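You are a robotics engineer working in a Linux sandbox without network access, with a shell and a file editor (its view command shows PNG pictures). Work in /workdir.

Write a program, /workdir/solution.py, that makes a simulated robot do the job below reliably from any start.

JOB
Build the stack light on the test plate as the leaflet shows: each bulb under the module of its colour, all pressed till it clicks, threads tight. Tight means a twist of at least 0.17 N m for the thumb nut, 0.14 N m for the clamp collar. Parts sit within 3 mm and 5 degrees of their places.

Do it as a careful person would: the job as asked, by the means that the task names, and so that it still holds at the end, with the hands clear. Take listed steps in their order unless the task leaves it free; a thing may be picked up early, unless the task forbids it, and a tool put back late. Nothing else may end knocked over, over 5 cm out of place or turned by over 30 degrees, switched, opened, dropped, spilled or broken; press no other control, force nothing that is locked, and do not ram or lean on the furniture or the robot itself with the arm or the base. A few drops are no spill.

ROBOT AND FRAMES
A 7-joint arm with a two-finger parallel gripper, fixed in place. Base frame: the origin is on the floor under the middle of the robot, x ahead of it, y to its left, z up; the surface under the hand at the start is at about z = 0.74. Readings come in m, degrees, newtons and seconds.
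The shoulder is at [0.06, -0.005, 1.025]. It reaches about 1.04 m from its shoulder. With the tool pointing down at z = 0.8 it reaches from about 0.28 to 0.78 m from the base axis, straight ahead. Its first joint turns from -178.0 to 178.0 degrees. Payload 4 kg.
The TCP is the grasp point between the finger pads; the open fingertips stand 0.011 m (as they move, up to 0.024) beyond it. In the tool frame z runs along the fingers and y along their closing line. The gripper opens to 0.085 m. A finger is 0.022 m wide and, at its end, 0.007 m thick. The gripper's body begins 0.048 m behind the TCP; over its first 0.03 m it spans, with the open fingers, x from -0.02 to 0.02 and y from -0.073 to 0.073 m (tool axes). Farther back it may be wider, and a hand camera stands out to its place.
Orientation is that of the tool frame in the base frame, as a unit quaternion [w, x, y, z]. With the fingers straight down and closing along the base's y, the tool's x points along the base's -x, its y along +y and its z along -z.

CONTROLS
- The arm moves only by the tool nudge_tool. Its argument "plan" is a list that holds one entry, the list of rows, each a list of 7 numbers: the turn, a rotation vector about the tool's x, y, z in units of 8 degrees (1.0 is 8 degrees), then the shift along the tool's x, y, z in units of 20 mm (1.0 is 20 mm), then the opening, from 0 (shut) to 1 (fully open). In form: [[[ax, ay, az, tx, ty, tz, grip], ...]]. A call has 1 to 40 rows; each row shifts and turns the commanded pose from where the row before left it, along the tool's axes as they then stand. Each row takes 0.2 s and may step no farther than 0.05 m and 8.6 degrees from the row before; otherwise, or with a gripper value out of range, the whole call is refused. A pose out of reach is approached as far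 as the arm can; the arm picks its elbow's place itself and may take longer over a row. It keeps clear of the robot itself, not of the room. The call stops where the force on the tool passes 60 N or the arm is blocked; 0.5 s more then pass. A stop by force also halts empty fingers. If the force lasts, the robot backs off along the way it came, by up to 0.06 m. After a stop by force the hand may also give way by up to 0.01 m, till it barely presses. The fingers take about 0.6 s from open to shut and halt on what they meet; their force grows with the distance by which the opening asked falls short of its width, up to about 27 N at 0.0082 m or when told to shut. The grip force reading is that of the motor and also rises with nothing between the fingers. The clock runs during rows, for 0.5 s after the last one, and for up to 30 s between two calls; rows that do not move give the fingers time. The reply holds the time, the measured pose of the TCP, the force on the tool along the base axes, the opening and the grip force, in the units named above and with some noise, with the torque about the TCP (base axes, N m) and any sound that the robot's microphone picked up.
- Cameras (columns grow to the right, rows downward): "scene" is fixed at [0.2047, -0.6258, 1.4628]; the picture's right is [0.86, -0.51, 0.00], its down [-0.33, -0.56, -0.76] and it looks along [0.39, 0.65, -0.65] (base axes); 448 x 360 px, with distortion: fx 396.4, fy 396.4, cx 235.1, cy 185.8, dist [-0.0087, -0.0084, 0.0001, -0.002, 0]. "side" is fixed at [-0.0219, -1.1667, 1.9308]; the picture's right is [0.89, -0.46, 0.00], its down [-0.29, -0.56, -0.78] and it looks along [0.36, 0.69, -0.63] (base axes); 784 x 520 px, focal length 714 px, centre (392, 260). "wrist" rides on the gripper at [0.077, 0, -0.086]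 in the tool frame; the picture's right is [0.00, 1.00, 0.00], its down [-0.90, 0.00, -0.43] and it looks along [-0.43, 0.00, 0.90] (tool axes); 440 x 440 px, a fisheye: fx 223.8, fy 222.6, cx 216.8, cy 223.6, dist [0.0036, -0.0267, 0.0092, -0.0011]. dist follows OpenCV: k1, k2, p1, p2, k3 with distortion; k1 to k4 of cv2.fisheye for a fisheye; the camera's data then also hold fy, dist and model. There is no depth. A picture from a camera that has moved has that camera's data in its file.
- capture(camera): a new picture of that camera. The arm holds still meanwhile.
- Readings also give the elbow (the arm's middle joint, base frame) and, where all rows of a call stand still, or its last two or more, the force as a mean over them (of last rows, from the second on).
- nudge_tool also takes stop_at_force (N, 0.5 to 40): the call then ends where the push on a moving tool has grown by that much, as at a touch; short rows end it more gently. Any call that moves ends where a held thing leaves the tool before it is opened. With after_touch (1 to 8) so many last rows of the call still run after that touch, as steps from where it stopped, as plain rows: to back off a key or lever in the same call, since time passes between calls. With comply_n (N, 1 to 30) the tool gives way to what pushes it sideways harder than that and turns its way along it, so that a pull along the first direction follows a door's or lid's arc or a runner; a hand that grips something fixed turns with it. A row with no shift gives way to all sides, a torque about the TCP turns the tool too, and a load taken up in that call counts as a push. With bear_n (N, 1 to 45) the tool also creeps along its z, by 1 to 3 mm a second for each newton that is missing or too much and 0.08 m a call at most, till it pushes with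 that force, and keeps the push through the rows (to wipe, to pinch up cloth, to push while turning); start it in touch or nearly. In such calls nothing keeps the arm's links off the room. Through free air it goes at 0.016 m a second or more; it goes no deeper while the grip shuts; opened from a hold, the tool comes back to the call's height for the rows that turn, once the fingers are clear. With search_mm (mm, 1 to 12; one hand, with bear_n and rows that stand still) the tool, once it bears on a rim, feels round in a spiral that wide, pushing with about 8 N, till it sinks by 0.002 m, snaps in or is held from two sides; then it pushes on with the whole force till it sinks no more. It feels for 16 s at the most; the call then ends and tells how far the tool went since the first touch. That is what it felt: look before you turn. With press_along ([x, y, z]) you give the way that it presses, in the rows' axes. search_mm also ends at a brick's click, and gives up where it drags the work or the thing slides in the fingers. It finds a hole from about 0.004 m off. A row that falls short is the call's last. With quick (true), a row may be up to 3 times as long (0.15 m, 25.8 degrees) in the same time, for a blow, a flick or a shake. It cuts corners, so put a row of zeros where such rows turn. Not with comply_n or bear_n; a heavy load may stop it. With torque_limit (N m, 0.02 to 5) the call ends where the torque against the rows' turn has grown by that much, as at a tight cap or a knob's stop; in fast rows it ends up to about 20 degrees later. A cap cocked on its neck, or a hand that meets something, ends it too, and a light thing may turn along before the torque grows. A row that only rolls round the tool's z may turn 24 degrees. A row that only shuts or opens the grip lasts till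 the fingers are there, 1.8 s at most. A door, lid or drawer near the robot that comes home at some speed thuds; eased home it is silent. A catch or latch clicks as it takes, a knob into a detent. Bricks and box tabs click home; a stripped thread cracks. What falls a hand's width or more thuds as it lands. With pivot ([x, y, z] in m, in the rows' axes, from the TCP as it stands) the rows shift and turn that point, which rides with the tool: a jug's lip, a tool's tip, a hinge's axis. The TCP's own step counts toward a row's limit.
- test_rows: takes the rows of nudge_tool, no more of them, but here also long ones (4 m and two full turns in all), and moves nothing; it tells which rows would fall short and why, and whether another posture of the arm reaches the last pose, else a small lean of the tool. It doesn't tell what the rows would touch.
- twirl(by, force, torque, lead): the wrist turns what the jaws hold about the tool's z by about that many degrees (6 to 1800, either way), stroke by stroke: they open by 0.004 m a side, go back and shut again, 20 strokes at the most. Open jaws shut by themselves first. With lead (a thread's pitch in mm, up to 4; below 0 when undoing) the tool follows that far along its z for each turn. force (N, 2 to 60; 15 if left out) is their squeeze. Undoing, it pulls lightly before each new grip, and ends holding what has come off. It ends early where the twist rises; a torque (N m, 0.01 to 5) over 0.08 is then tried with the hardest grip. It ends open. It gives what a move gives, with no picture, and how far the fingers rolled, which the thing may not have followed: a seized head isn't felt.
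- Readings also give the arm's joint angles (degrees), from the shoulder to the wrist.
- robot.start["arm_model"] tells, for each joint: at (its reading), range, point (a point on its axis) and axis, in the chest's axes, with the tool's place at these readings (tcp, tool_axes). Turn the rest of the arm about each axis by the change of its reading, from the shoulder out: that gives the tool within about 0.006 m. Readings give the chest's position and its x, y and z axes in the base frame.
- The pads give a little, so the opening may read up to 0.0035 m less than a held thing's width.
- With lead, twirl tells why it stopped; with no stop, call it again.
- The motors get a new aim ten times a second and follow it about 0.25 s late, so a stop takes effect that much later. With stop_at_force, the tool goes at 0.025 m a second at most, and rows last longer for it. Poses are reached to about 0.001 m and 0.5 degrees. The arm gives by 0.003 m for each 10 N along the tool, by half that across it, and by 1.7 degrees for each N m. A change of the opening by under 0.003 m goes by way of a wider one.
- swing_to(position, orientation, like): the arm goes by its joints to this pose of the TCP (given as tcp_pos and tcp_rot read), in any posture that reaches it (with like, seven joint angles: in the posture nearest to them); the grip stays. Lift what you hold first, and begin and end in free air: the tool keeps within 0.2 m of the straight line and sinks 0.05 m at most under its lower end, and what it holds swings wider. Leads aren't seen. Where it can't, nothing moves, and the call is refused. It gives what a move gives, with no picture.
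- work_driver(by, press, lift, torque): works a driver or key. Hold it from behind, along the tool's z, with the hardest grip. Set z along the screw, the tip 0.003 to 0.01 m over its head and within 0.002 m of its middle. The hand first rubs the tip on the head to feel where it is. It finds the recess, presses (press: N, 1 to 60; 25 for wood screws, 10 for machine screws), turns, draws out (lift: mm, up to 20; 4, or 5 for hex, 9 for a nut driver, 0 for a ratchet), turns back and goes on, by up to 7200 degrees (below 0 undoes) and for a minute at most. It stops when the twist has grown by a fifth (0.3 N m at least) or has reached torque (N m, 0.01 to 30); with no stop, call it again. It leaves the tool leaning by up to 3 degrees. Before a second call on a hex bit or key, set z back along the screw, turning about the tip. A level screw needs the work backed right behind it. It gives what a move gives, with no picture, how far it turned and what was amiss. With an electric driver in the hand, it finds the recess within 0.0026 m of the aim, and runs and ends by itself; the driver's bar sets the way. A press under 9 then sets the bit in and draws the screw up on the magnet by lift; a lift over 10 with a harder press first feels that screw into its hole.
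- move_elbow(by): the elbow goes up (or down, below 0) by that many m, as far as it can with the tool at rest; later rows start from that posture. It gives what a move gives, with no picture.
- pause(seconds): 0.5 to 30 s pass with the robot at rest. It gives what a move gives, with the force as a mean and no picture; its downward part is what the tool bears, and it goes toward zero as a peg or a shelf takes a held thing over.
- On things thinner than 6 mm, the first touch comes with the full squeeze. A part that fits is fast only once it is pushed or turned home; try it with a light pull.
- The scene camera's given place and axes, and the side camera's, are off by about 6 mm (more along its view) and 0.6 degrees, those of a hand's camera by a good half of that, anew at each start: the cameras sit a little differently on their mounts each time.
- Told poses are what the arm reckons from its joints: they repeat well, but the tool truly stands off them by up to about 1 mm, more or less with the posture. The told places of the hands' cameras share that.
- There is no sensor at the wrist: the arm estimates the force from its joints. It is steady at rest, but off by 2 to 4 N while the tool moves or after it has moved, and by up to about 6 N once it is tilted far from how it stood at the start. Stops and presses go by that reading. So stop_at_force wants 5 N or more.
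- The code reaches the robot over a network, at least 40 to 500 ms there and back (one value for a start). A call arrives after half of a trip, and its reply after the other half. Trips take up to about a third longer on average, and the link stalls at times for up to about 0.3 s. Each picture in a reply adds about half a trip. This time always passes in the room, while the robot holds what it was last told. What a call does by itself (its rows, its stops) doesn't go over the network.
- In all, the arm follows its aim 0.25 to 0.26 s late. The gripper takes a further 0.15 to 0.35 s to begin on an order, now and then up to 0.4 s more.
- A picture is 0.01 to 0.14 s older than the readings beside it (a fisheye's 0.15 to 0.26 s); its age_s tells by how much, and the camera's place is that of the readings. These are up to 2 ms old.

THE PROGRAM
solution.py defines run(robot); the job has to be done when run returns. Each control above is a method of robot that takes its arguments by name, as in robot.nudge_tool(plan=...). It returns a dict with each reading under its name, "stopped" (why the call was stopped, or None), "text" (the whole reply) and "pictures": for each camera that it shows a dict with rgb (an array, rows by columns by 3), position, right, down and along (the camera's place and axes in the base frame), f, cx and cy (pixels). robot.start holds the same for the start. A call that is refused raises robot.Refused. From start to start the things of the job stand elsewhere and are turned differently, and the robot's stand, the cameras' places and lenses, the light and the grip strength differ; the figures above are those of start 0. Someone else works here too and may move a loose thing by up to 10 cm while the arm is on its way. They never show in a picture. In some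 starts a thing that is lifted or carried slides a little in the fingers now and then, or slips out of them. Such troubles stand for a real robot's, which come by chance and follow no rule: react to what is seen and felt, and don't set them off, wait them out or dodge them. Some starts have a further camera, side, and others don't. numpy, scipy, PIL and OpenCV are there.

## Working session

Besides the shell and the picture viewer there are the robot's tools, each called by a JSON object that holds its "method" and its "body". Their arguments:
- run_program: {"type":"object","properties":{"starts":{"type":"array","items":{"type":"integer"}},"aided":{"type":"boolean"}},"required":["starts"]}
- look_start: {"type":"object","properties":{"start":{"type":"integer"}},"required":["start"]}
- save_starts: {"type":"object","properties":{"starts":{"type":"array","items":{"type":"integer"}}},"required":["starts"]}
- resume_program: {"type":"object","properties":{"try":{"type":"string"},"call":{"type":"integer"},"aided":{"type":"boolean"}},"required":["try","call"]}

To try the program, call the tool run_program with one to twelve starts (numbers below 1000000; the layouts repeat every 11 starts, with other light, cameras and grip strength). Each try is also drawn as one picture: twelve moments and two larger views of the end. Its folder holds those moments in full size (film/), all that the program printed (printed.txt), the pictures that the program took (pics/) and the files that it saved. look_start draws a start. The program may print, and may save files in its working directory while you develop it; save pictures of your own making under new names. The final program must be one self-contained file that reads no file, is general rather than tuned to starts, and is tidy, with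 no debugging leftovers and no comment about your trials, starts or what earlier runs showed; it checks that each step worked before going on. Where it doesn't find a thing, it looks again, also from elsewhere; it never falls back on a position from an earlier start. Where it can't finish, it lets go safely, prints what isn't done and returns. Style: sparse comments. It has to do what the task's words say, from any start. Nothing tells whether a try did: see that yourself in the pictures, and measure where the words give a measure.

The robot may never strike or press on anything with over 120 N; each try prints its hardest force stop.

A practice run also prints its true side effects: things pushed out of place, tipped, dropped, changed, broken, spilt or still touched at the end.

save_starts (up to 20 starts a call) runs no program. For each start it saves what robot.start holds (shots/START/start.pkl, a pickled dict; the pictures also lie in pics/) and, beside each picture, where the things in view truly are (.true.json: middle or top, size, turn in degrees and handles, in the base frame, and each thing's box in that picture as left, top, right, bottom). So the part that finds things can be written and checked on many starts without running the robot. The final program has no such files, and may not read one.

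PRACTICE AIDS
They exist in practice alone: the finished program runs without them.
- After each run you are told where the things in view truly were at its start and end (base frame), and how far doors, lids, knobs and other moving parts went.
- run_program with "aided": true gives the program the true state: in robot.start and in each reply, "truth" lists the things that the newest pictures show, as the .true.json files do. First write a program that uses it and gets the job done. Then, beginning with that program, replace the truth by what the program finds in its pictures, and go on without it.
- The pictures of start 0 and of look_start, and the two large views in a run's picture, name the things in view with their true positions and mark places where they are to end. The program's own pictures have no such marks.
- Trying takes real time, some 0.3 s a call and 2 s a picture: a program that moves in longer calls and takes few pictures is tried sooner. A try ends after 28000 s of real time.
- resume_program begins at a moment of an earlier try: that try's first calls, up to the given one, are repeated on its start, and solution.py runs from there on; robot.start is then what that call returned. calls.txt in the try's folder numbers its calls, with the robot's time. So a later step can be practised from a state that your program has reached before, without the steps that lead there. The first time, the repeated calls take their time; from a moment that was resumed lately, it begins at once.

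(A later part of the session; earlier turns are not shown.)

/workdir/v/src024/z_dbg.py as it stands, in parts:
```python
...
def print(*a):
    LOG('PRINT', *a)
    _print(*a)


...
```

{"method": "run_program", "body": {"starts": [100,101,102,103,104,105,106,107,108,109,110,111]}}

```text
start 100: the program ran to its end; ended at 1124 s after 366 calls; force stops 0; side effects: none; picture: runs/024_start100/film.png
truly, at the start (base frame, m): tower foot middle [0.684, -0.121, 0.756], turned 98.0 degrees; thumb nut middle [0.55, -0.019, 0.747], turned 63.0 degrees; thumb nut middle [0.44, 0.07, 0.747], turned -96.0 degrees; tower pole middle [0.598, -0.23, 0.781], turned -90.0 degrees; clamp collar middle [0.525, -0.206, 0.747], turned -8.0 degrees; terminal housing middle [0.525, 0.38, 0.761], turned 84.0 degrees; led bulb middle [0.668, -0.011, 0.747], turned 90.0 degrees; light module middle [0.423, 0.407, 0.761], turned -61.0 degrees; led bulb middle [0.371, -0.138, 0.755], turned -142.0 degrees; light module middle [0.684, 0.235, 0.761], turned -118.0 degrees; led bulb middle [0.671, 0.009, 0.755], turned -144.0 degrees; light module middle [0.442, -0.023, 0.761], turned 138.0 degrees; led bulb middle [0.75, 0.07, 0.755], turned 56.0 degrees; light module middle [0.454, 0.221, 0.761], turned 100.0 degrees; buzzer middle [0.766, 0.321, 0.756], turned 24.0 degrees; top cap middle [0.666, 0.142, 0.749], turned -178.0 degrees
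truly, at the end (base frame, m): tower foot middle [0.559, 0.12, 0.764], turned 90.0 degrees; thumb nut middle [0.558, 0.174, 0.761], turned 53.0 degrees; thumb nut middle [0.558, 0.066, 0.761], turned -122.0 degrees; tower pole middle [0.559, 0.12, 0.791], turned -51.0 degrees; clamp collar middle [0.559, 0.12, 0.778], turned 39.0 degrees; terminal housing middle [0.559, 0.12, 0.835], turned 54.0 degrees; led bulb middle [0.559, 0.12, 0.862], turned -160.0 degrees; light module middle [0.559, 0.12, 0.871], turned -91.0 degrees; led bulb middle [0.559, 0.12, 0.898], turned -113.0 degrees; light module middle [0.559, 0.12, 0.907], turned -118.0 degrees; led bulb middle [0.559, 0.12, 0.934], turned -129.0 degrees; light module middle [0.559, 0.12, 0.943], turned 153.0 degrees; led bulb middle [0.559, 0.12, 0.971], turned 41.0 degrees; light module middle [0.559, 0.12, 0.98], turned 85.0 degrees; buzzer middle [0.559, 0.12, 1.011], turned 9.0 degrees; top cap middle [0.559, 0.12, 1.03], turned -178.0 degrees
the stack light is built
real 1537 calls 367

start 101: the program ran to its end; ended at 1227 s after 450 calls; force stops 0; side effects: none; picture: runs/024_start101/film.png
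truly, at the start (base frame, m): tower foot middle [0.772, 0.048, 0.756], turned -99.0 degrees; thumb nut middle [0.521, 0.001, 0.747], turned -80.0 degrees; thumb nut middle [0.767, -0.077, 0.747], turned 138.0 degrees; tower pole middle [0.698, -0.28, 0.781], turned -90.0 degrees; clamp collar middle [0.74, -0.186, 0.747], turned 91.0 degrees; terminal housing middle [0.722, 0.283, 0.761], turned 55.0 degrees; led bulb middle [0.536, -0.118, 0.755], turned -124.0 degrees; light module middle [0.71, 0.191, 0.761], turned -3.0 degrees; led bulb middle [0.61, -0.167, 0.755], turned 131.0 degrees; light module middle [0.708, 0.398, 0.761], turned 86.0 degrees; led bulb middle [0.605, -0.038, 0.755], turned 79.0 degrees; light module middle [0.802, 0.257, 0.761], turned -90.0 degrees; led bulb middle [0.856, -0.141, 0.755], turned -11.0 degrees; light module middle [0.543, 0.312, 0.761], turned 41.0 degrees; buzzer middle [0.624, 0.261, 0.756], turned -89.0 degrees; top cap middle [0.496, 0.097, 0.749], turned 5.0 degrees
truly, at the end (base frame, m): tower foot middle [0.658, 0.071, 0.764], turned -91.0 degrees; thumb nut middle [0.658, 0.016, 0.761], turned -98.0 degrees; thumb nut middle [0.658, 0.124, 0.761], turned 146.0 degrees; tower pole middle [0.658, 0.071, 0.791], turned -60.0 degrees; clamp collar middle [0.658, 0.071, 0.778], turned 92.0 degrees; terminal housing middle [0.658, 0.071, 0.835], turned 51.0 degrees; led bulb middle [0.658, 0.071, 0.862], turned -108.0 degrees; light module middle [0.658, 0.071, 0.871], turned -18.0 degrees; led bulb middle [0.658, 0.071, 0.898], turned 161.0 degrees; light module middle [0.658, 0.071, 0.907], turned 56.0 degrees; led bulb middle [0.658, 0.071, 0.934], turned 57.0 degrees; light module middle [0.658, 0.071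, 0.943], turned -105.0 degrees; led bulb middle [0.658, 0.071, 0.971], turned 4.0 degrees; light module middle [0.658, 0.071, 0.98], turned 67.0 degrees; buzzer middle [0.658, 0.071, 1.011], turned -105.0 degrees; top cap middle [0.658, 0.071, 1.03], turned 5.0 degrees
the nut slipped out of the fingers; trying again
the housing slipped out of the fingers; trying again
the amber bulb slid in the fingers; trying again
the red module slipped out of the fingers; trying again
the stack light is built
real 1564 calls 451

start 102: the program ran to its end; ended at 1057 s after 336 calls; force stops 0; side effects: none; picture: runs/024_start102/film.png
truly, at the start (base frame, m): tower foot middle [0.718, -0.112, 0.756], turned -99.0 degrees; thumb nut middle [0.576, -0.208, 0.747], turned -77.0 degrees; thumb nut middle [0.758, -0.294, 0.747], turned -91.0 degrees; tower pole middle [0.648, -0.43, 0.781], turned -90.0 degrees; clamp collar middle [0.548, -0.383, 0.747], turned -13.0 degrees; terminal housing middle [0.478, -0.05, 0.761], turned -141.0 degrees; led bulb middle [0.595, -0.395, 0.755], turned 8.0 degrees; light module middle [0.608, 0.251, 0.761], turned 170.0 degrees; led bulb middle [0.583, -0.258, 0.755], turned 33.0 degrees; light module middle [0.811, 0.137, 0.761], turned -18.0 degrees; led bulb middle [0.525, -0.133, 0.755], turned -63.0 degrees; light module middle [0.483, 0.212, 0.761], turned -50.0 degrees; led bulb middle [0.699, -0.223, 0.755], turned -33.0 degrees; light module middle [0.705, 0.064, 0.761], turned 178.0 degrees; buzzer middle [0.719, 0.152, 0.756], turned -110.0 degrees; top cap middle [0.551, 0.095, 0.749], turned -93.0 degrees
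truly, at the end (base frame, m): tower foot middle [0.609, -0.08, 0.764], turned -90.0 degrees; thumb nut middle [0.608, -0.134, 0.761], turned -87.0 degrees; thumb nut middle [0.608, -0.026, 0.761], turned -100.0 degrees; tower pole middle [0.609, -0.08, 0.791], turned -60.0 degrees; clamp collar middle [0.609, -0.08, 0.778], turned 18.0 degrees; terminal housing middle [0.609, -0.08, 0.835], turned -142.0 degrees; led bulb middle [0.609, -0.08, 0.862], turned 38.0 degrees; light module middle [0.609, -0.08, 0.871], turned 140.0 degrees; led bulb middle [0.609, -0.08, 0.898], turned 48.0 degrees; light module middle [0.609, -0.08, 0.907], turned -33.0 degrees; led bulb middle [0.609, -0.08, 0.934], turned -33.0 degrees; light module middle [0.609, -0.08, 0.943], turned -79.0 degrees; led bulb middle [0.609, -0.08, 0.971], turned -18.0 degrees; light module middle [0.609, -0.08, 0.98], turned 163.0 degrees; buzzer middle [0.609, -0.08, 1.011], turned -126.0 degrees; top cap middle [0.609, -0.08, 1.03], turned -109.0 degrees
the stack light is built
real 1385 calls 337

start 103: the program ran to its end; ended at 1036 s after 321 calls; force stops 0; side effects: none; picture: runs/024_start103/film.png
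truly, at the start (base frame, m): tower foot middle [0.377, 0.05, 0.756], turned -96.0 degrees; thumb nut middle [0.601, 0.202, 0.747], turned 60.0 degrees; thumb nut middle [0.465, -0.079, 0.747], turned -1.0 degrees; tower pole middle [0.598, -0.33, 0.781], turned -90.0 degrees; clamp collar middle [0.454, -0.243, 0.747], turned 112.0 degrees; terminal housing middle [0.837, 0.315, 0.761], turned -147.0 degrees; led bulb middle [0.446, -0.337, 0.755], turned -173.0 degrees; light module middle [0.543, 0.295, 0.761], turned 59.0 degrees; led bulb middle [0.377, -0.13, 0.755], turned 12.0 degrees; light module middle [0.342, 0.235, 0.761], turned 174.0 degrees; led bulb middle [0.544, -0.262, 0.755], turned -45.0 degrees; light module middle [0.459, 0.17, 0.761], turned -126.0 degrees; led bulb middle [0.617, -0.377, 0.755], turned 107.0 degrees; light module middle [0.67, 0.212, 0.761], turned 44.0 degrees; buzzer middle [0.679, 0.042, 0.756], turned 176.0 degrees; top cap middle [0.748, 0.303, 0.749], turned -86.0 degrees
truly, at the end (base frame, m): tower foot middle [0.559, 0.021, 0.764], turned -90.0 degrees; thumb nut middle [0.558, 0.074, 0.761], turned 32.0 degrees; thumb nut middle [0.558, -0.034, 0.761], turned -16.0 degrees; tower pole middle [0.559, 0.021, 0.791], turned -59.0 degrees; clamp collar middle [0.559, 0.021, 0.778], turned 140.0 degrees; terminal housing middle [0.559, 0.021, 0.835], turned -148.0 degrees; led bulb middle [0.559, 0.021, 0.862], turned -128.0 degrees; light module middle [0.559, 0.021, 0.871], turned 29.0 degrees; led bulb middle [0.559, 0.021, 0.898], turned 42.0 degrees; light module middle [0.559, 0.021, 0.907], turned 144.0 degrees; led bulb middle [0.559, 0.021, 0.934], turned -15.0 degrees; light module middle [0.559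, 0.021, 0.943], turned -141.0 degrees; led bulb middle [0.559, 0.021, 0.971], turned 166.0 degrees; light module middle [0.559, 0.021, 0.98], turned 28.0 degrees; buzzer middle [0.559, 0.021, 1.011], turned 161.0 degrees; top cap middle [0.559, 0.021, 1.03], turned -101.0 degrees
the stack light is built
real 1373 calls 322

start 104: the program ran to its end; ended at 1016 s after 318 calls; force stops 0; side effects: none; picture: runs/024_start104/film.png
truly, at the start (base frame, m): tower foot middle [0.697, -0.054, 0.756], turned 134.0 degrees; thumb nut middle [0.428, 0.261, 0.747], turned 71.0 degrees; thumb nut middle [0.408, 0.086, 0.747], turned -50.0 degrees; tower pole middle [0.598, -0.18, 0.781], turned -90.0 degrees; clamp collar middle [0.522, -0.204, 0.747], turned 171.0 degrees; terminal housing middle [0.515, 0.362, 0.761], turned 44.0 degrees; led bulb middle [0.713, 0.134, 0.755], turned 146.0 degrees; light module middle [0.537, 0.52, 0.761], turned -80.0 degrees; led bulb middle [0.659, 0.367, 0.755], turned 47.0 degrees; light module middle [0.323, 0.27, 0.761], turned -165.0 degrees; led bulb middle [0.346, 0.001, 0.755], turned -26.0 degrees; light module middle [0.425, 0.403, 0.761], turned -47.0 degrees; led bulb middle [0.433, -0.109, 0.755], turned 116.0 degrees; light module middle [0.318, 0.424, 0.761], turned 67.0 degrees; buzzer middle [0.657, 0.216, 0.756], turned 40.0 degrees; top cap middle [0.723, 0.348, 0.749], turned -109.0 degrees
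truly, at the end (base frame, m): tower foot middle [0.559, 0.171, 0.764], turned 90.0 degrees; thumb nut middle [0.558, 0.116, 0.761], turned 39.0 degrees; thumb nut middle [0.558, 0.224, 0.761], turned -67.0 degrees; tower pole middle [0.559, 0.171, 0.791], turned -60.0 degrees; clamp collar middle [0.559, 0.171, 0.778], turned -144.0 degrees; terminal housing middle [0.559, 0.171, 0.835], turned 28.0 degrees; led bulb middle [0.559, 0.171, 0.862], turned 161.0 degrees; light module middle [0.559, 0.171, 0.871], turned -110.0 degrees; led bulb middle [0.559, 0.171, 0.898], turned 32.0 degrees; light module middle [0.559, 0.171, 0.907], turned 164.0 degrees; led bulb middle [0.559, 0.171, 0.934], turned -12.0 degrees; light module middle [0.559, 0.171, 0.943], turned -78.0 degrees; led bulb middle [0.559, 0.171, 0.971], turned 146.0 degrees; light module middle [0.559, 0.171, 0.98], turned 22.0 degrees; buzzer middle [0.559, 0.171, 1.011], turned 39.0 degrees; top cap middle [0.559, 0.171, 1.03], turned -124.0 degrees
the stack light is built
real 1335 calls 319

start 105: the program ran to its end; ended at 1040 s after 348 calls; force stops 0; side effects: none; picture: runs/024_start105/film.png
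truly, at the start (base frame, m): tower foot middle [0.799, 0.261, 0.756], turned 31.0 degrees; thumb nut middle [0.731, 0.15, 0.747], turned -25.0 degrees; thumb nut middle [0.516, -0.105, 0.747], turned -73.0 degrees; tower pole middle [0.598, -0.18, 0.781], turned -90.0 degrees; clamp collar middle [0.561, 0.001, 0.747], turned 34.0 degrees; terminal housing middle [0.48, 0.038, 0.761], turned 107.0 degrees; led bulb middle [0.667, 0.044, 0.755], turned -163.0 degrees; light module middle [0.409, 0.404, 0.761], turned -57.0 degrees; led bulb middle [0.628, -0.107, 0.755], turned -32.0 degrees; light module middle [0.732, 0.369, 0.761], turned 130.0 degrees; led bulb middle [0.68, -0.023, 0.755], turned 118.0 degrees; light module middle [0.568, 0.316, 0.761], turned 99.0 degrees; led bulb middle [0.444, 0.274, 0.755], turned -22.0 degrees; light module middle [0.569, 0.464, 0.761], turned 114.0 degrees; buzzer middle [0.413, 0.187, 0.756], turned -113.0 degrees; top cap middle [0.629, 0.185, 0.749], turned 32.0 degrees
truly, at the end (base frame, m): tower foot middle [0.558, 0.169, 0.764], turned 90.0 degrees; thumb nut middle [0.558, 0.224, 0.761], turned -44.0 degrees; thumb nut middle [0.558, 0.116, 0.761], turned -62.0 degrees; tower pole middle [0.558, 0.169, 0.791], turned -65.0 degrees; clamp collar middle [0.558, 0.169, 0.778], turned 50.0 degrees; terminal housing middle [0.558, 0.169, 0.835], turned 122.0 degrees; led bulb middle [0.558, 0.169, 0.862], turned -147.0 degrees; light module middle [0.558, 0.169, 0.871], turned -86.0 degrees; led bulb middle [0.558, 0.169, 0.898], turned -2.0 degrees; light module middle [0.558, 0.169, 0.907], turned 115.0 degrees; led bulb middle [0.558, 0.169, 0.934], turned 134.0 degrees; light module middle [0.558, 0.169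, 0.943], turned 85.0 degrees; led bulb middle [0.558, 0.169, 0.971], turned -36.0 degrees; light module middle [0.558, 0.169, 0.98], turned 84.0 degrees; buzzer middle [0.558, 0.169, 1.011], turned -128.0 degrees; top cap middle [0.558, 0.169, 1.03], turned 24.0 degrees
the foot has been moved; trying again
the cap slid in the fingers; trying again
the cap slipped out of the fingers
the stack light is built
real 1368 calls 349

start 106: the program ran to its end; ended at 1018 s after 347 calls; force stops 0; side effects: none; picture: runs/024_start106/film.png
truly, at the start (base frame, m): tower foot middle [0.737, 0.274, 0.756], turned 102.0 degrees; thumb nut middle [0.375, 0.085, 0.747], turned -12.0 degrees; thumb nut middle [0.686, 0.049, 0.747], turned 167.0 degrees; tower pole middle [0.598, -0.23, 0.781], turned -90.0 degrees; clamp collar middle [0.45, -0.064, 0.747], turned 12.0 degrees; terminal housing middle [0.479, 0.16, 0.761], turned 2.0 degrees; led bulb middle [0.535, -0.119, 0.755], turned -142.0 degrees; light module middle [0.552, 0.272, 0.761], turned -33.0 degrees; led bulb middle [0.507, -0.029, 0.755], turned 53.0 degrees; light module middle [0.427, 0.271, 0.761], turned 47.0 degrees; led bulb middle [0.473, -0.115, 0.755], turned 175.0 degrees; light module middle [0.598, 0.46, 0.761], turned 176.0 degrees; led bulb middle [0.42, 0.017, 0.755], turned 178.0 degrees; light module middle [0.394, 0.358, 0.761], turned 40.0 degrees; buzzer middle [0.673, 0.118, 0.756], turned -68.0 degrees; top cap middle [0.753, 0.412, 0.749], turned -118.0 degrees
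truly, at the end (base frame, m): tower foot middle [0.559, 0.121, 0.764], turned 90.0 degrees; thumb nut middle [0.558, 0.066, 0.761], turned -25.0 degrees; thumb nut middle [0.558, 0.174, 0.761], turned 172.0 degrees; tower pole middle [0.559, 0.121, 0.791], turned -60.0 degrees; clamp collar middle [0.559, 0.121, 0.778], turned 30.0 degrees; terminal housing middle [0.558, 0.121, 0.835], turned 2.0 degrees; led bulb middle [0.558, 0.121, 0.862], turned -112.0 degrees; light module middle [0.558, 0.121, 0.871], turned -49.0 degrees; led bulb middle [0.558, 0.121, 0.898], turned 67.0 degrees; light module middle [0.558, 0.121, 0.907], turned 32.0 degrees; led bulb middle [0.558, 0.121, 0.934], turned -155.0 degrees; light module middle [0.558, 0.121, 0.943], turned 146.0 degrees; led bulb middle [0.558, 0.121, 0.971], turned -168.0 degrees; light module middle [0.558, 0.121, 0.98], turned 10.0 degrees; buzzer middle [0.558, 0.121, 1.011], turned -69.0 degrees; top cap middle [0.558, 0.121, 1.03], turned -134.0 degrees
the collar slid in the fingers; trying again
the stack light is built
real 1409 calls 348

start 107: the program ran to its end; ended at 1069 s after 334 calls; force stops 0; side effects: none; picture: runs/024_start107/film.png
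truly, at the start (base frame, m): tower foot middle [0.667, 0.069, 0.756], turned 19.0 degrees; thumb nut middle [0.373, -0.377, 0.747], turned -58.0 degrees; thumb nut middle [0.628, -0.228, 0.747], turned 0.0 degrees; tower pole middle [0.598, -0.48, 0.781], turned -90.0 degrees; clamp collar middle [0.681, -0.377, 0.747], turned -29.0 degrees; terminal housing middle [0.431, -0.211, 0.761], turned 124.0 degrees; led bulb middle [0.64, -0.175, 0.755], turned 109.0 degrees; light module middle [0.504, 0.162, 0.761], turned -33.0 degrees; led bulb middle [0.721, -0.199, 0.755], turned 2.0 degrees; light module middle [0.72, -0.131, 0.761], turned 98.0 degrees; led bulb middle [0.666, -0.098, 0.755], turned 102.0 degrees; light module middle [0.682, -0.033, 0.761], turned -84.0 degrees; led bulb middle [0.744, -0.298, 0.755], turned -33.0 degrees; light module middle [0.603, 0.19, 0.761], turned 143.0 degrees; buzzer middle [0.483, 0.045, 0.756], turned -125.0 degrees; top cap middle [0.791, 0.118, 0.749], turned 91.0 degrees
truly, at the end (base frame, m): tower foot middle [0.558, -0.13, 0.764], turned -90.0 degrees; thumb nut middle [0.558, -0.076, 0.761], turned -51.0 degrees; thumb nut middle [0.558, -0.184, 0.761], turned 22.0 degrees; tower pole middle [0.558, -0.13, 0.791], turned -60.0 degrees; clamp collar middle [0.558, -0.13, 0.778], turned -8.0 degrees; terminal housing middle [0.558, -0.13, 0.835], turned 140.0 degrees; led bulb middle [0.558, -0.13, 0.862], turned 109.0 degrees; light module middle [0.558, -0.13, 0.871], turned -63.0 degrees; led bulb middle [0.558, -0.13, 0.898], turned 1.0 degrees; light module middle [0.558, -0.13, 0.907], turned 97.0 degrees; led bulb middle [0.558, -0.13, 0.934], turned 102.0 degrees; light module middle [0.558,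 -0.13, 0.943], turned -99.0 degrees; led bulb middle [0.558, -0.13, 0.971], turned -19.0 degrees; light module middle [0.558, -0.13, 0.98], turned 113.0 degrees; buzzer middle [0.558, -0.13, 1.011], turned -141.0 degrees; top cap middle [0.558, -0.13, 1.03], turned 61.0 degrees
the stack light is built
real 1376 calls 335

start 108: the program ran to its end; ended at 1078 s after 316 calls; force stops 0; side effects: none; picture: runs/024_start108/film.png
truly, at the start (base frame, m): tower foot middle [0.667, 0.137, 0.756], turned -98.0 degrees; thumb nut middle [0.676, 0.036, 0.747], turned 81.0 degrees; thumb nut middle [0.507, -0.005, 0.747], turned 40.0 degrees; tower pole middle [0.598, -0.18, 0.781], turned -90.0 degrees; clamp collar middle [0.677, -0.104, 0.747], turned -162.0 degrees; terminal housing middle [0.488, 0.521, 0.761], turned 126.0 degrees; led bulb middle [0.735, 0.162, 0.755], turned 56.0 degrees; light module middle [0.656, 0.458, 0.761], turned -68.0 degrees; led bulb middle [0.748, -0.044, 0.755], turned 62.0 degrees; light module middle [0.638, 0.36, 0.761], turned -163.0 degrees; led bulb middle [0.756, 0.003, 0.755], turned 153.0 degrees; light module middle [0.427, 0.382, 0.761], turned 163.0 degrees; led bulb middle [0.697, 0.269, 0.755], turned -117.0 degrees; light module middle [0.374, 0.223, 0.761], turned 29.0 degrees; buzzer middle [0.445, 0.125, 0.756], turned -178.0 degrees; top cap middle [0.783, 0.351, 0.749], turned 103.0 degrees
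truly, at the end (base frame, m): tower foot middle [0.558, 0.17, 0.764], turned -90.0 degrees; thumb nut middle [0.558, 0.116, 0.761], turned 73.0 degrees; thumb nut middle [0.558, 0.224, 0.761], turned -25.0 degrees; tower pole middle [0.558, 0.17, 0.791], turned -60.0 degrees; clamp collar middle [0.558, 0.17, 0.778], turned -132.0 degrees; terminal housing middle [0.558, 0.17, 0.835], turned 96.0 degrees; led bulb middle [0.558, 0.17, 0.862], turned 55.0 degrees; light module middle [0.558, 0.17, 0.871], turned -83.0 degrees; led bulb middle [0.558, 0.17, 0.898], turned 123.0 degrees; light module middle [0.558, 0.17, 0.907], turned -178.0 degrees; led bulb middle [0.558, 0.17, 0.934], turned -147.0 degrees; light module middle [0.558, 0.17, 0.943], turned 132.0 degrees; led bulb middle [0.558, 0.17, 0.971], turned -117.0 degrees; light module middle [0.558, 0.17, 0.98], turned 13.0 degrees; buzzer middle [0.558, 0.17, 1.011], turned -148.0 degrees; top cap middle [0.558, 0.17, 1.03], turned 103.0 degrees
the stack light is built
real 1391 calls 317

start 109: the program ran to its end; ended at 995 s after 320 calls; force stops 0; side effects: none; picture: runs/024_start109/film.png
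truly, at the start (base frame, m): tower foot middle [0.751, 0.035, 0.756], turned 32.0 degrees; thumb nut middle [0.501, 0.179, 0.747], turned 84.0 degrees; thumb nut middle [0.575, -0.036, 0.747], turned -142.0 degrees; tower pole middle [0.648, -0.18, 0.781], turned -90.0 degrees; clamp collar middle [0.435, -0.041, 0.747], turned 170.0 degrees; terminal housing middle [0.735, 0.243, 0.761], turned -76.0 degrees; led bulb middle [0.766, 0.149, 0.755], turned 91.0 degrees; light module middle [0.485, 0.292, 0.761], turned -37.0 degrees; led bulb middle [0.68, 0.184, 0.755], turned -27.0 degrees; light module middle [0.631, 0.485, 0.761], turned 163.0 degrees; led bulb middle [0.48, -0.174, 0.755], turned -123.0 degrees; light module middle [0.631, 0.329, 0.761], turned 66.0 degrees; led bulb middle [0.623, 0.078, 0.755], turned 92.0 degrees; light module middle [0.532, 0.485, 0.761], turned 75.0 degrees; buzzer middle [0.838, 0.26, 0.756], turned 0.0 degrees; top cap middle [0.718, 0.425, 0.749], turned -41.0 degrees
truly, at the end (base frame, m): tower foot middle [0.608, 0.17, 0.764], turned 90.0 degrees; thumb nut middle [0.608, 0.116, 0.761], turned 50.0 degrees; thumb nut middle [0.608, 0.224, 0.761], turned -132.0 degrees; tower pole middle [0.608, 0.17, 0.791], turned -60.0 degrees; clamp collar middle [0.608, 0.17, 0.778], turned -160.0 degrees; terminal housing middle [0.608, 0.17, 0.835], turned -76.0 degrees; led bulb middle [0.608, 0.17, 0.862], turned 91.0 degrees; light module middle [0.608, 0.17, 0.871], turned -52.0 degrees; led bulb middle [0.608, 0.17, 0.898], turned -27.0 degrees; light module middle [0.608, 0.17, 0.907], turned 133.0 degrees; led bulb middle [0.608, 0.17, 0.934], turned -78.0 degrees; light module middle [0.608, 0.17, 0.943],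 turned 51.0 degrees; led bulb middle [0.608, 0.17, 0.971], turned -163.0 degrees; light module middle [0.608, 0.17, 0.98], turned 44.0 degrees; buzzer middle [0.608, 0.17, 1.011], turned 15.0 degrees; top cap middle [0.608, 0.17, 1.03], turned -56.0 degrees
the stack light is built
real 1308 calls 321

start 110: the program ran to its end; ended at 1007 s after 318 calls; force stops 0; side effects: none; picture: runs/024_start110/film.png
truly, at the start (base frame, m): tower foot middle [0.705, -0.152, 0.756], turned -178.0 degrees; thumb nut middle [0.408, -0.264, 0.747], turned 65.0 degrees; thumb nut middle [0.676, -0.063, 0.747], turned 4.0 degrees; tower pole middle [0.598, -0.28, 0.781], turned -90.0 degrees; clamp collar middle [0.361, -0.119, 0.747], turned -130.0 degrees; terminal housing middle [0.41, 0.116, 0.761], turned -143.0 degrees; led bulb middle [0.486, 0.068, 0.755], turned 5.0 degrees; light module middle [0.521, 0.225, 0.761], turned -83.0 degrees; led bulb middle [0.719, -0.305, 0.755], turned 50.0 degrees; light module middle [0.688, 0.379, 0.761], turned 61.0 degrees; led bulb middle [0.507, -0.063, 0.755], turned -126.0 degrees; light module middle [0.726, 0.288, 0.761], turned 160.0 degrees; led bulb middle [0.433, -0.195, 0.755], turned 63.0 degrees; light module middle [0.504, 0.358, 0.761], turned -150.0 degrees; buzzer middle [0.655, 0.09, 0.756], turned 78.0 degrees; top cap middle [0.76, 0.206, 0.749], turned 167.0 degrees
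truly, at the end (base frame, m): tower foot middle [0.559, 0.07, 0.764], turned -90.0 degrees; thumb nut middle [0.558, 0.124, 0.761], turned 91.0 degrees; thumb nut middle [0.558, 0.016, 0.761], turned 10.0 degrees; tower pole middle [0.559, 0.07, 0.791], turned -60.0 degrees; clamp collar middle [0.559, 0.07, 0.778], turned -100.0 degrees; terminal housing middle [0.559, 0.07, 0.835], turned -159.0 degrees; led bulb middle [0.559, 0.07, 0.862], turned -25.0 degrees; light module middle [0.559, 0.07, 0.871], turned -98.0 degrees; led bulb middle [0.559, 0.07, 0.898], turned 81.0 degrees; light module middle [0.559, 0.07, 0.907], turned 31.0 degrees; led bulb middle [0.559, 0.07, 0.934], turned -112.0 degrees; light module middle [0.559, 0.07, 0.943], turned 144.0 degrees; led bulb middle [0.559, 0.07, 0.971], turned 93.0 degrees; light module middle [0.559, 0.07, 0.98], turned 179.0 degrees; buzzer middle [0.559, 0.07, 1.011], turned 78.0 degrees; top cap middle [0.559, 0.07, 1.03], turned 151.0 degrees
the stack light is built
real 1320 calls 319

start 111: the program ran to its end; ended at 1138 s after 382 calls; force stops 0; side effects: none; picture: runs/024_start111/film.png
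truly, at the start (base frame, m): tower foot middle [0.684, -0.121, 0.756], turned 98.0 degrees; thumb nut middle [0.55, -0.019, 0.747], turned 63.0 degrees; thumb nut middle [0.44, 0.07, 0.747], turned -96.0 degrees; tower pole middle [0.598, -0.23, 0.781], turned -90.0 degrees; clamp collar middle [0.525, -0.206, 0.747], turned -8.0 degrees; terminal housing middle [0.525, 0.38, 0.761], turned 84.0 degrees; led bulb middle [0.668, -0.011, 0.747], turned 90.0 degrees; light module middle [0.423, 0.407, 0.761], turned -61.0 degrees; led bulb middle [0.371, -0.138, 0.755], turned -142.0 degrees; light module middle [0.684, 0.235, 0.761], turned -118.0 degrees; led bulb middle [0.671, 0.009, 0.755], turned -144.0 degrees; light module middle [0.442, -0.023, 0.761], turned 138.0 degrees; led bulb middle [0.75, 0.07, 0.755], turned 56.0 degrees; light module middle [0.454, 0.221, 0.761], turned 100.0 degrees; buzzer middle [0.766, 0.321, 0.756], turned 24.0 degrees; top cap middle [0.666, 0.142, 0.749], turned -178.0 degrees
truly, at the end (base frame, m): tower foot middle [0.559, 0.121, 0.764], turned 90.0 degrees; thumb nut middle [0.558, 0.174, 0.761], turned 58.0 degrees; thumb nut middle [0.558, 0.066, 0.761], turned -120.0 degrees; tower pole middle [0.559, 0.121, 0.791], turned -60.0 degrees; clamp collar middle [0.559, 0.121, 0.778], turned 39.0 degrees; terminal housing middle [0.559, 0.121, 0.835], turned 54.0 degrees; led bulb middle [0.559, 0.121, 0.862], turned -128.0 degrees; light module middle [0.559, 0.121, 0.871], turned -91.0 degrees; led bulb middle [0.559, 0.121, 0.898], turned -98.0 degrees; light module middle [0.559, 0.121, 0.907], turned -118.0 degrees; led bulb middle [0.559, 0.121, 0.934], turned -129.0 degrees; light module middle [0.559, 0.121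, 0.943], turned 152.0 degrees; led bulb middle [0.559, 0.121, 0.971], turned 116.0 degrees; light module middle [0.559, 0.121, 0.98], turned 85.0 degrees; buzzer middle [0.559, 0.121, 1.011], turned 9.0 degrees; top cap middle [0.559, 0.121, 1.03], turned -178.0 degrees
the blue bulb slid in the fingers; trying again
the stack light is built
real 1540 calls 383
```

View /workdir/runs/024_start101/film.png

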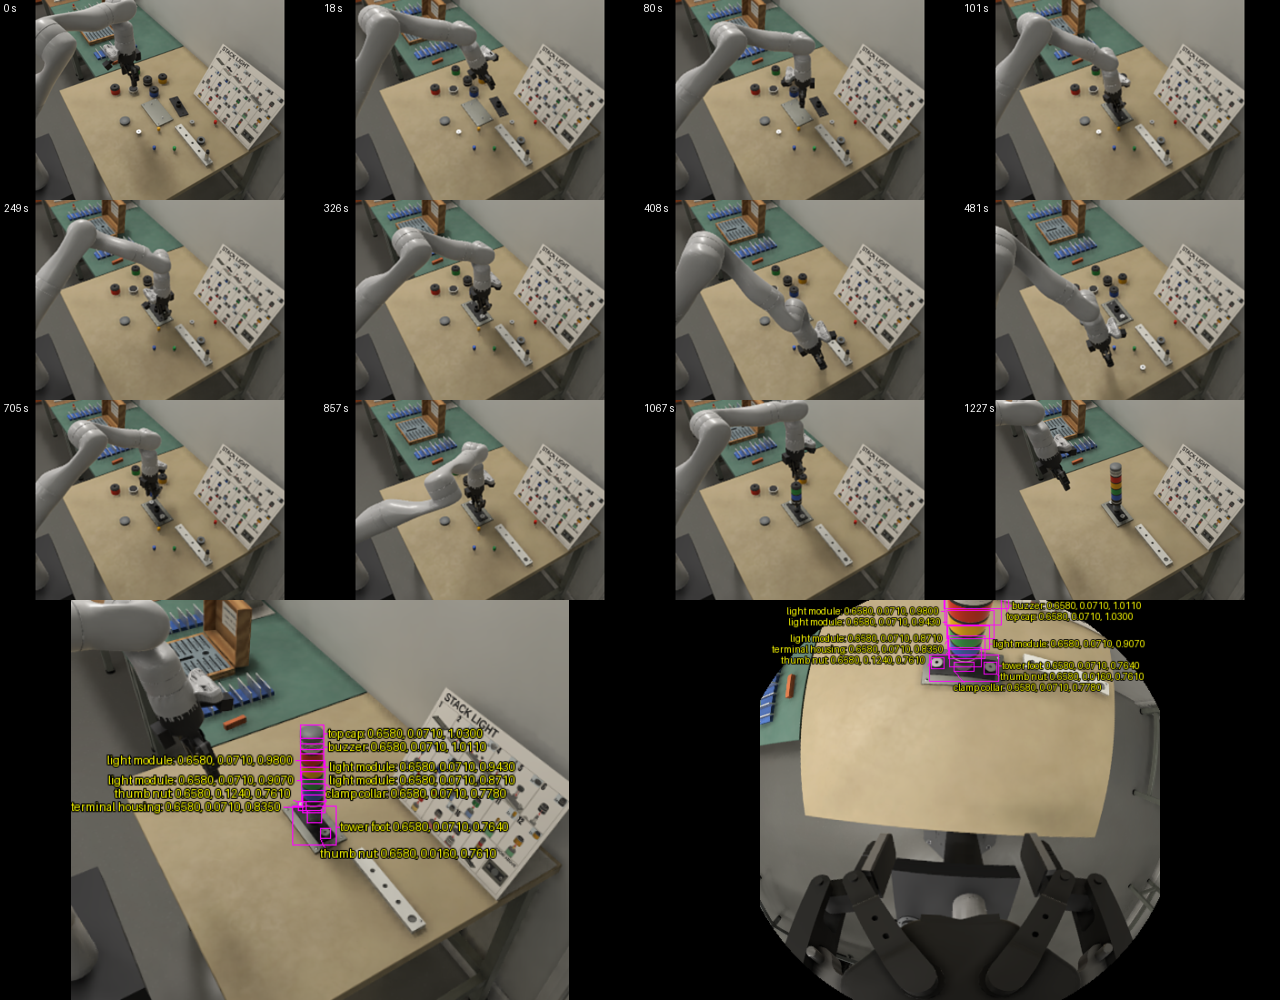

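```bash
cd /workdir; for d in runs/024_*; do echo -n "$d snaps $(grep -c 'heard.*snap' $d/dbg.txt) pops $(grep -c 'heard.*pop' $d/dbg.txt) other: "; grep heard $d/dbg.txt | grep -v snap | sed 's/.*heard//' | sort | uniq -c | tr '\n' ';'; echo; done; grep twirl runs/024_start100/dbg.txt; ls runs/024_start100; cat runs/024_start100/printed.txt | cut -c1-300
```

```text
runs/024_start100 snaps 12 pops 0 other: 
runs/024_start101 snaps 12 pops 0 other: 
runs/024_start102 snaps 12 pops 0 other: 
runs/024_start103 snaps 12 pops 0 other: 
runs/024_start104 snaps 12 pops 0 other: 
runs/024_start105 snaps 12 pops 0 other:       1  thud;
runs/024_start106 snaps 12 pops 0 other: 
runs/024_start107 snaps 12 pops 0 other: 
runs/024_start108 snaps 12 pops 0 other: 
runs/024_start109 snaps 12 pops 0 other: 
runs/024_start110 snaps 12 pops 0 other: 
runs/024_start111 snaps 12 pops 0 other: 
[59 195s 451r]   twirl  930.0 2.58 16.0 0.036
[62 263s 514r]   twirl  930.0 5.17 15.0 0.0352
[65 298s 552r]   twirl the twist at the wrist rose to the torque asked for 300.0 6.0 13.9 0.0352
[68 317s 577r]   twirl the twist at the wrist rose to the torque asked for 54.0 6.15 13.8 0.0365
[71 330s 594r]   twirl  120.0 6.48 14.4 0.0352
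[88 416s 699r]   twirl  910.0 2.53 17.3 0.0365
[91 483s 766r]   twirl  910.0 5.06 15.6 0.036
[94 519s 805r]   twirl the twist at the wrist rose to the torque asked for 332.0 5.98 15.0 0.0352
[97 534s 823r]   twirl  120.0 6.31 13.9 0.0355
[100 552s 839r]   twirl the twist at the wrist rose to the torque asked for 29.0 6.39 14.9 0.0355
[136 697s 1038r]   twirl  930.0 2.58 29.9 0.0552
[139 719s 1065r]   twirl the twist at the wrist rose to the torque asked for 123.0 2.93 30.3 0.0552
[142 736s 1082r]   twirl the twist at the wrist rose to the torque asked for 1.0 2.93 30.8 0.056
[145 752s 1100r]   twirl the twist at the wrist rose to the torque asked for 2.0 2.93 29.7 0.0557
calls.txt
dbg.txt
film
film.png
log.pkl
pics
printed.txt
solution.py
states.pkl
the stack light is built
real 1537 calls 367
```

```bash
cd /workdir; for d in runs/024_*; do echo -n "${d#runs/024_}: "; grep twirl $d/dbg.txt | sed -E 's/^\[([0-9]+) .*twirl (the twist at the wrist rose to the torque asked for)?/\1 \2/; s/the twist at the wrist rose to the torque asked for/T/' | awk '{ if ($2=="T") printf "%s:T%d ", $1, $3; else printf "%s:%d ", $1, $2 }'; echo; done; sed -n 66,78p runs/024_start100/calls.txt | cut -c1-160
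cat > solution.py <<'EOF'
import numpy as np
def run(robot):
    still=[0,0,0,0,0,0,0]
    robot.nudge_tool(plan=[[still]*2])
    r=robot.nudge_tool(plan=[[still]*5]); base=r['moment'][2]
    print('width',r['grip_width'],'grip',r['gripper_force'],'z',r['tcp_pos'][2],'base',base)
    out=[]
    for i in range(26):
        r=robot.nudge_tool(plan=[[[0,0,-0.6/8,0,0,0,0]]+[still]*4]); out.append(round(r['moment'][2]-base,3))
    print('undo',out)
EOF
```

```text
start100: 59:930 62:930 65:T300 68:T54 71:120 88:910 91:910 94:T332 97:120 100:T29 136:930 139:T123 142:T1 145:T2 
start101: 57:910 60:900 63:T373 66:120 69:120 166:910 169:910 172:T333 175:120 178:120 212:900 215:T143 218:T11 221:T2 
start102: 57:920 60:920 63:T316 66:T31 69:120 105:920 108:920 111:T317 114:T11 117:120 150:910 153:T151 156:T2 159:T2 
start103: 57:920 60:920 63:T341 66:120 69:120 85:920 88:920 91:T342 94:120 97:120 132:920 135:T141 138:T21 141:T22 
start104: 57:930 60:930 63:T300 66:120 69:120 85:920 88:920 91:T317 94:120 97:120 132:920 135:T141 138:T2 141:T1 
start105: 67:930 70:930 73:T286 76:120 79:120 96:920 99:920 102:T342 105:120 108:120 142:920 145:T141 148:T1 151:T1 
start106: 56:930 59:930 62:T301 65:120 68:120 85:920 88:920 91:T316 94:120 97:120 162:920 165:T141 168:T1 171:T1 
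start107: 55:920 58:920 61:T341 64:120 67:120 85:930 88:930 91:T300 94:T21 97:120 151:920 154:T141 157:T2 160:T2 
start108: 54:930 57:930 60:T300 63:120 66:120 84:920 87:920 90:T419 93:120 96:120 131:920 134:T140 137:T18 140:T18 
start109: 57:910 60:910 63:T332 66:120 69:120 86:910 89:910 92:T371 95:120 98:120 134:920 137:T141 140:T17 143:T17 
start110: 56:930 59:930 62:T300 65:120 68:120 85:910 88:910 91:T343 94:120 97:120 130:920 133:T141 136:T2 139:T2 
start111: 57:930 60:930 63:T300 66:120 69:120 85:910 88:910 91:T331 94:120 97:120 130:930 133:T123 136:T2 139:T2 
66 299.6 s nudge_tool
67 301.0 s nudge_tool
68 317.4 s twirl
69 318.9 s nudge_tool
70 320.6 s nudge_tool
71 330.0 s twirl
72 332.3 s nudge_tool
73 333.8 s nudge_tool
74 335.5 s nudge_tool
75 335.7 s capture
76 337.6 s nudge_tool
77 337.8 s capture
78 341.4 s nudge_tool
```

{"method": "resume_program", "body": {"try": "024_start104", "call": 71}}

```text
start 104: the program ran to its end; ended at 367 s after 28 calls; force stops 0; side effects: tower nut is still touched; picture: runs/025_start104/film.png
truly, at the start (base frame, m): tower foot middle [0.697, -0.054, 0.756], turned 134.0 degrees; thumb nut middle [0.428, 0.261, 0.747], turned 71.0 degrees; thumb nut middle [0.408, 0.086, 0.747], turned -50.0 degrees; tower pole middle [0.598, -0.18, 0.781], turned -90.0 degrees; clamp collar middle [0.522, -0.204, 0.747], turned 171.0 degrees; terminal housing middle [0.515, 0.362, 0.761], turned 44.0 degrees; led bulb middle [0.713, 0.134, 0.755], turned 146.0 degrees; light module middle [0.537, 0.52, 0.761], turned -80.0 degrees; led bulb middle [0.659, 0.367, 0.755], turned 47.0 degrees; light module middle [0.323, 0.27, 0.761], turned -165.0 degrees; led bulb middle [0.346, 0.001, 0.755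], turned -26.0 degrees; light module middle [0.425, 0.403, 0.761], turned -47.0 degrees; led bulb middle [0.433, -0.109, 0.755], turned 116.0 degrees; light module middle [0.318, 0.424, 0.761], turned 67.0 degrees; buzzer middle [0.657, 0.216, 0.756], turned 40.0 degrees; top cap middle [0.723, 0.348, 0.749], turned -109.0 degrees
truly, at the end (base frame, m): tower foot middle [0.559, 0.171, 0.764], turned 90.0 degrees; thumb nut middle [0.558, 0.116, 0.761], turned 46.0 degrees; thumb nut middle [0.408, 0.086, 0.747], turned -50.0 degrees; tower pole middle [0.598, -0.18, 0.781], turned -90.0 degrees; clamp collar middle [0.522, -0.204, 0.747], turned 171.0 degrees; terminal housing middle [0.515, 0.362, 0.761], turned 44.0 degrees; led bulb middle [0.713, 0.134, 0.755], turned 146.0 degrees; light module middle [0.537, 0.52, 0.761], turned -80.0 degrees; led bulb middle [0.659, 0.367, 0.755], turned 47.0 degrees; light module middle [0.323, 0.27, 0.761], turned -165.0 degrees; led bulb middle [0.346, 0.001, 0.755], turned -26.0 degrees; light module middle [0.425, 0.403, 0.761], turned -47.0 degrees; led bulb middle [0.433, -0.109, 0.755], turned 116.0 degrees; light module middle [0.318, 0.424, 0.761], turned 67.0 degrees; buzzer middle [0.657, 0.216, 0.756], turned 40.0 degrees; top cap middle [0.723, 0.348, 0.749], turned -109.0 degrees
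width 0.0235 grip 35.7 z 0.7824 base 0.1
undo [0.02, -0.02, -0.12, -0.21, -0.26, -0.25, -0.23, -0.22, -0.08, -0.18, -0.15, -0.09, -0.06, -0.24, -0.33, -0.26, -0.18, -0.28, -0.18, -0.19, -0.32, -0.17, -0.12, -0.15, -0.19, -0.21]
```

{"method": "resume_program", "body": {"try": "024_start104", "call": 143}}

```text
start 104: the program ran to its end; ended at 784 s after 28 calls; force stops 0; side effects: tower collar is still touched; picture: runs/026_start104/film.png
truly, at the start (base frame, m): tower foot middle [0.697, -0.054, 0.756], turned 134.0 degrees; thumb nut middle [0.428, 0.261, 0.747], turned 71.0 degrees; thumb nut middle [0.408, 0.086, 0.747], turned -50.0 degrees; tower pole middle [0.598, -0.18, 0.781], turned -90.0 degrees; clamp collar middle [0.522, -0.204, 0.747], turned 171.0 degrees; terminal housing middle [0.515, 0.362, 0.761], turned 44.0 degrees; led bulb middle [0.713, 0.134, 0.755], turned 146.0 degrees; light module middle [0.537, 0.52, 0.761], turned -80.0 degrees; led bulb middle [0.659, 0.367, 0.755], turned 47.0 degrees; light module middle [0.323, 0.27, 0.761], turned -165.0 degrees; led bulb middle [0.346, 0.001, 0.755], turned -26.0 degrees; light module middle [0.425, 0.403, 0.761], turned -47.0 degrees; led bulb middle [0.433, -0.109, 0.755], turned 116.0 degrees; light module middle [0.318, 0.424, 0.761], turned 67.0 degrees; buzzer middle [0.657, 0.216, 0.756], turned 40.0 degrees; top cap middle [0.723, 0.348, 0.749], turned -109.0 degrees
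truly, at the end (base frame, m): tower foot middle [0.559, 0.171, 0.764], turned 90.0 degrees; thumb nut middle [0.558, 0.116, 0.761], turned 39.0 degrees; thumb nut middle [0.558, 0.224, 0.761], turned -67.0 degrees; tower pole middle [0.559, 0.171, 0.791], turned -60.0 degrees; clamp collar middle [0.559, 0.171, 0.778], turned -129.0 degrees; terminal housing middle [0.515, 0.362, 0.761], turned 44.0 degrees; led bulb middle [0.713, 0.134, 0.755], turned 146.0 degrees; light module middle [0.537, 0.52, 0.761], turned -80.0 degrees; led bulb middle [0.659, 0.367, 0.755], turned 47.0 degrees; light module middle [0.323, 0.27, 0.761], turned -165.0 degrees; led bulb middle [0.346, 0.001, 0.755], turned -26.0 degrees; light module middle [0.425, 0.403, 0.761], turned -47.0 degrees; led bulb middle [0.433, -0.109, 0.755], turned 116.0 degrees; light module middle [0.318, 0.424, 0.761], turned 67.0 degrees; buzzer middle [0.657, 0.216, 0.756], turned 40.0 degrees; top cap middle [0.723, 0.348, 0.749], turned -109.0 degrees
width 0.0367 grip 36.1 z 0.7962 base 0.11
undo [-0.31, -0.28, -0.32, -0.31, -0.28, -0.29, -0.29, -0.25, -0.35, -0.34, -0.36, -0.33, -0.36, -0.32, -0.33, -0.33, -0.27, -0.29, -0.32, -0.34, -0.28, -0.34, -0.31, -0.29, -0.3, -0.29]
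```

```bash
cd /workdir; cat > solution.py <<'EOF'
import numpy as np
def run(robot):
    g=robot.start['grip_width']/0.085
    def series(grip,step,n):
        out=[]
        for i in range(n):
            r=robot.nudge_tool(plan=[[[0,0,step/8,0,0,0,grip]]+[[0]*6+[grip]]*4]); out.append(round(r['moment'][2],3))
        return out
    print('open, tighten way',series(g,0.6,8))
    print('open, undo way',series(g,-0.6,12))
    robot.nudge_tool(plan=[[[0]*7]*2])
    r=robot.nudge_tool(plan=[[[0]*7]*5]); print('shut',r['grip_width'],r['gripper_force'],r['moment'][2])
    print('undo',series(0,-0.6,30))
    print('undo far',series(0,-4,10))
    robot.nudge_tool(plan=[[[0]*6+[g]]*2])
    print('open, undo way',series(g,-0.6,8))
EOF
```

```text
(no output)
```

{"method": "resume_program", "body": {"try": "024_start104", "call": 71}}

```text
start 104: the program ran to its end; ended at 437 s after 71 calls; force stops 0; side effects: none; picture: runs/027_start104/film.png
truly, at the start (base frame, m): tower foot middle [0.697, -0.054, 0.756], turned 134.0 degrees; thumb nut middle [0.428, 0.261, 0.747], turned 71.0 degrees; thumb nut middle [0.408, 0.086, 0.747], turned -50.0 degrees; tower pole middle [0.598, -0.18, 0.781], turned -90.0 degrees; clamp collar middle [0.522, -0.204, 0.747], turned 171.0 degrees; terminal housing middle [0.515, 0.362, 0.761], turned 44.0 degrees; led bulb middle [0.713, 0.134, 0.755], turned 146.0 degrees; light module middle [0.537, 0.52, 0.761], turned -80.0 degrees; led bulb middle [0.659, 0.367, 0.755], turned 47.0 degrees; light module middle [0.323, 0.27, 0.761], turned -165.0 degrees; led bulb middle [0.346, 0.001, 0.755], turned -26.0 degrees; light module middle [0.425, 0.403, 0.761], turned -47.0 degrees; led bulb middle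 [0.433, -0.109, 0.755], turned 116.0 degrees; light module middle [0.318, 0.424, 0.761], turned 67.0 degrees; buzzer middle [0.657, 0.216, 0.756], turned 40.0 degrees; top cap middle [0.723, 0.348, 0.749], turned -109.0 degrees
truly, at the end (base frame, m): tower foot middle [0.559, 0.171, 0.764], turned 90.0 degrees; thumb nut middle [0.558, 0.116, 0.761], turned 92.0 degrees; thumb nut middle [0.408, 0.086, 0.747], turned -50.0 degrees; tower pole middle [0.598, -0.18, 0.781], turned -90.0 degrees; clamp collar middle [0.522, -0.204, 0.747], turned 171.0 degrees; terminal housing middle [0.515, 0.362, 0.761], turned 44.0 degrees; led bulb middle [0.713, 0.134, 0.755], turned 146.0 degrees; light module middle [0.537, 0.52, 0.761], turned -80.0 degrees; led bulb middle [0.659, 0.367, 0.755], turned 47.0 degrees; light module middle [0.323, 0.27, 0.761], turned -165.0 degrees; led bulb middle [0.346, 0.001, 0.755], turned -26.0 degrees; light module middle [0.425, 0.403, 0.761], turned -47.0 degrees; led bulb middle [0.433, -0.109, 0.755], turned 116.0 degrees; light module middle [0.318, 0.424, 0.761], turned 67.0 degrees; buzzer middle [0.657, 0.216, 0.756], turned 40.0 degrees; top cap middle [0.723, 0.348, 0.749], turned -109.0 degrees
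open, tighten way [-0.01, 0.02, 0.04, 0.02, -0.01, -0.02, -0.05, 0.02]
open, undo way [0.02, 0.01, 0.06, 0.02, 0.06, 0.06, 0.04, 0.0, -0.02, -0.02, -0.01, 0.0]
shut 0.0232 35.9 0.14
undo [0.06, -0.11, 0.01, 0.05, -0.02, -0.04, -0.05, 0.02, 0.01, 0.05, 0.05, -0.08, 0.02, -0.16, -0.09, 0.06, -0.17, -0.16, -0.17, -0.21, -0.23, -0.21, -0.27, -0.05, -0.16, -0.1, -0.05, 0.04, -0.01, -0.05]
undo far [0.03, -0.06, -0.02, 0.03, -0.05, 0.04, -0.01, -0.04, -0.1, -0.06]
open, undo way [0.01, -0.04, -0.04, 0.0, 0.03, -0.02, -0.04, -0.09]
```

{"method": "resume_program", "body": {"try": "024_start104", "call": 143}}

```text
start 104: the program ran to its end; ended at 855 s after 71 calls; force stops 0; side effects: none; picture: runs/028_start104/film.png
truly, at the start (base frame, m): tower foot middle [0.697, -0.054, 0.756], turned 134.0 degrees; thumb nut middle [0.428, 0.261, 0.747], turned 71.0 degrees; thumb nut middle [0.408, 0.086, 0.747], turned -50.0 degrees; tower pole middle [0.598, -0.18, 0.781], turned -90.0 degrees; clamp collar middle [0.522, -0.204, 0.747], turned 171.0 degrees; terminal housing middle [0.515, 0.362, 0.761], turned 44.0 degrees; led bulb middle [0.713, 0.134, 0.755], turned 146.0 degrees; light module middle [0.537, 0.52, 0.761], turned -80.0 degrees; led bulb middle [0.659, 0.367, 0.755], turned 47.0 degrees; light module middle [0.323, 0.27, 0.761], turned -165.0 degrees; led bulb middle [0.346, 0.001, 0.755], turned -26.0 degrees; light module middle [0.425, 0.403, 0.761], turned -47.0 degrees; led bulb middle [0.433, -0.109, 0.755], turned 116.0 degrees; light module middle [0.318, 0.424, 0.761], turned 67.0 degrees; buzzer middle [0.657, 0.216, 0.756], turned 40.0 degrees; top cap middle [0.723, 0.348, 0.749], turned -109.0 degrees
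truly, at the end (base frame, m): tower foot middle [0.559, 0.171, 0.764], turned 90.0 degrees; thumb nut middle [0.558, 0.224, 0.761], turned -67.0 degrees; tower pole middle [0.559, 0.171, 0.791], turned -60.0 degrees; clamp collar middle [0.559, 0.171, 0.778], turned -86.0 degrees; terminal housing middle [0.515, 0.362, 0.761], turned 44.0 degrees; led bulb middle [0.713, 0.134, 0.755], turned 146.0 degrees; light module middle [0.537, 0.52, 0.761], turned -80.0 degrees; led bulb middle [0.659, 0.367, 0.755], turned 47.0 degrees; light module middle [0.323, 0.27, 0.761], turned -165.0 degrees; led bulb middle [0.346, 0.001, 0.755], turned -26.0 degrees; light module middle [0.425, 0.403, 0.761], turned -47.0 degrees; led bulb middle [0.433, -0.109, 0.755], turned 116.0 degrees; light module middle [0.318, 0.424, 0.761], turned 67.0 degrees; buzzer middle [0.657, 0.216, 0.756], turned 40.0 degrees; top cap middle [0.723, 0.348, 0.749], turned -109.0 degrees; leaflet middle [0.876, -0.021, 0.873], turned -90.0 degrees
open, tighten way [0.04, 0.07, 0.01, 0.02, 0.01, -0.01, 0.0, 0.04]
open, undo way [0.04, 0.02, -0.01, 0.01, -0.04, -0.03, -0.03, -0.02, 0.04, 0.01, 0.0, -0.04]
shut 0.0367 35.8 -0.07
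undo [-0.24, -0.25, -0.27, -0.23, -0.18, -0.26, -0.27, -0.23, -0.25, -0.21, -0.26, -0.26, -0.21, -0.23, -0.25, -0.18, -0.12, -0.19, -0.19, -0.13, -0.13, -0.11, -0.08, -0.09, -0.13, -0.11, -0.15, -0.16, -0.13, -0.1]
undo far [-0.02, -0.06, -0.05, 0.0, 0.03, 0.02, 0.01, -0.04, -0.06, 0.01]
open, undo way [0.09, 0.0, 0.0, 0.02, 0.0, -0.02, 0.02, 0.02]
```

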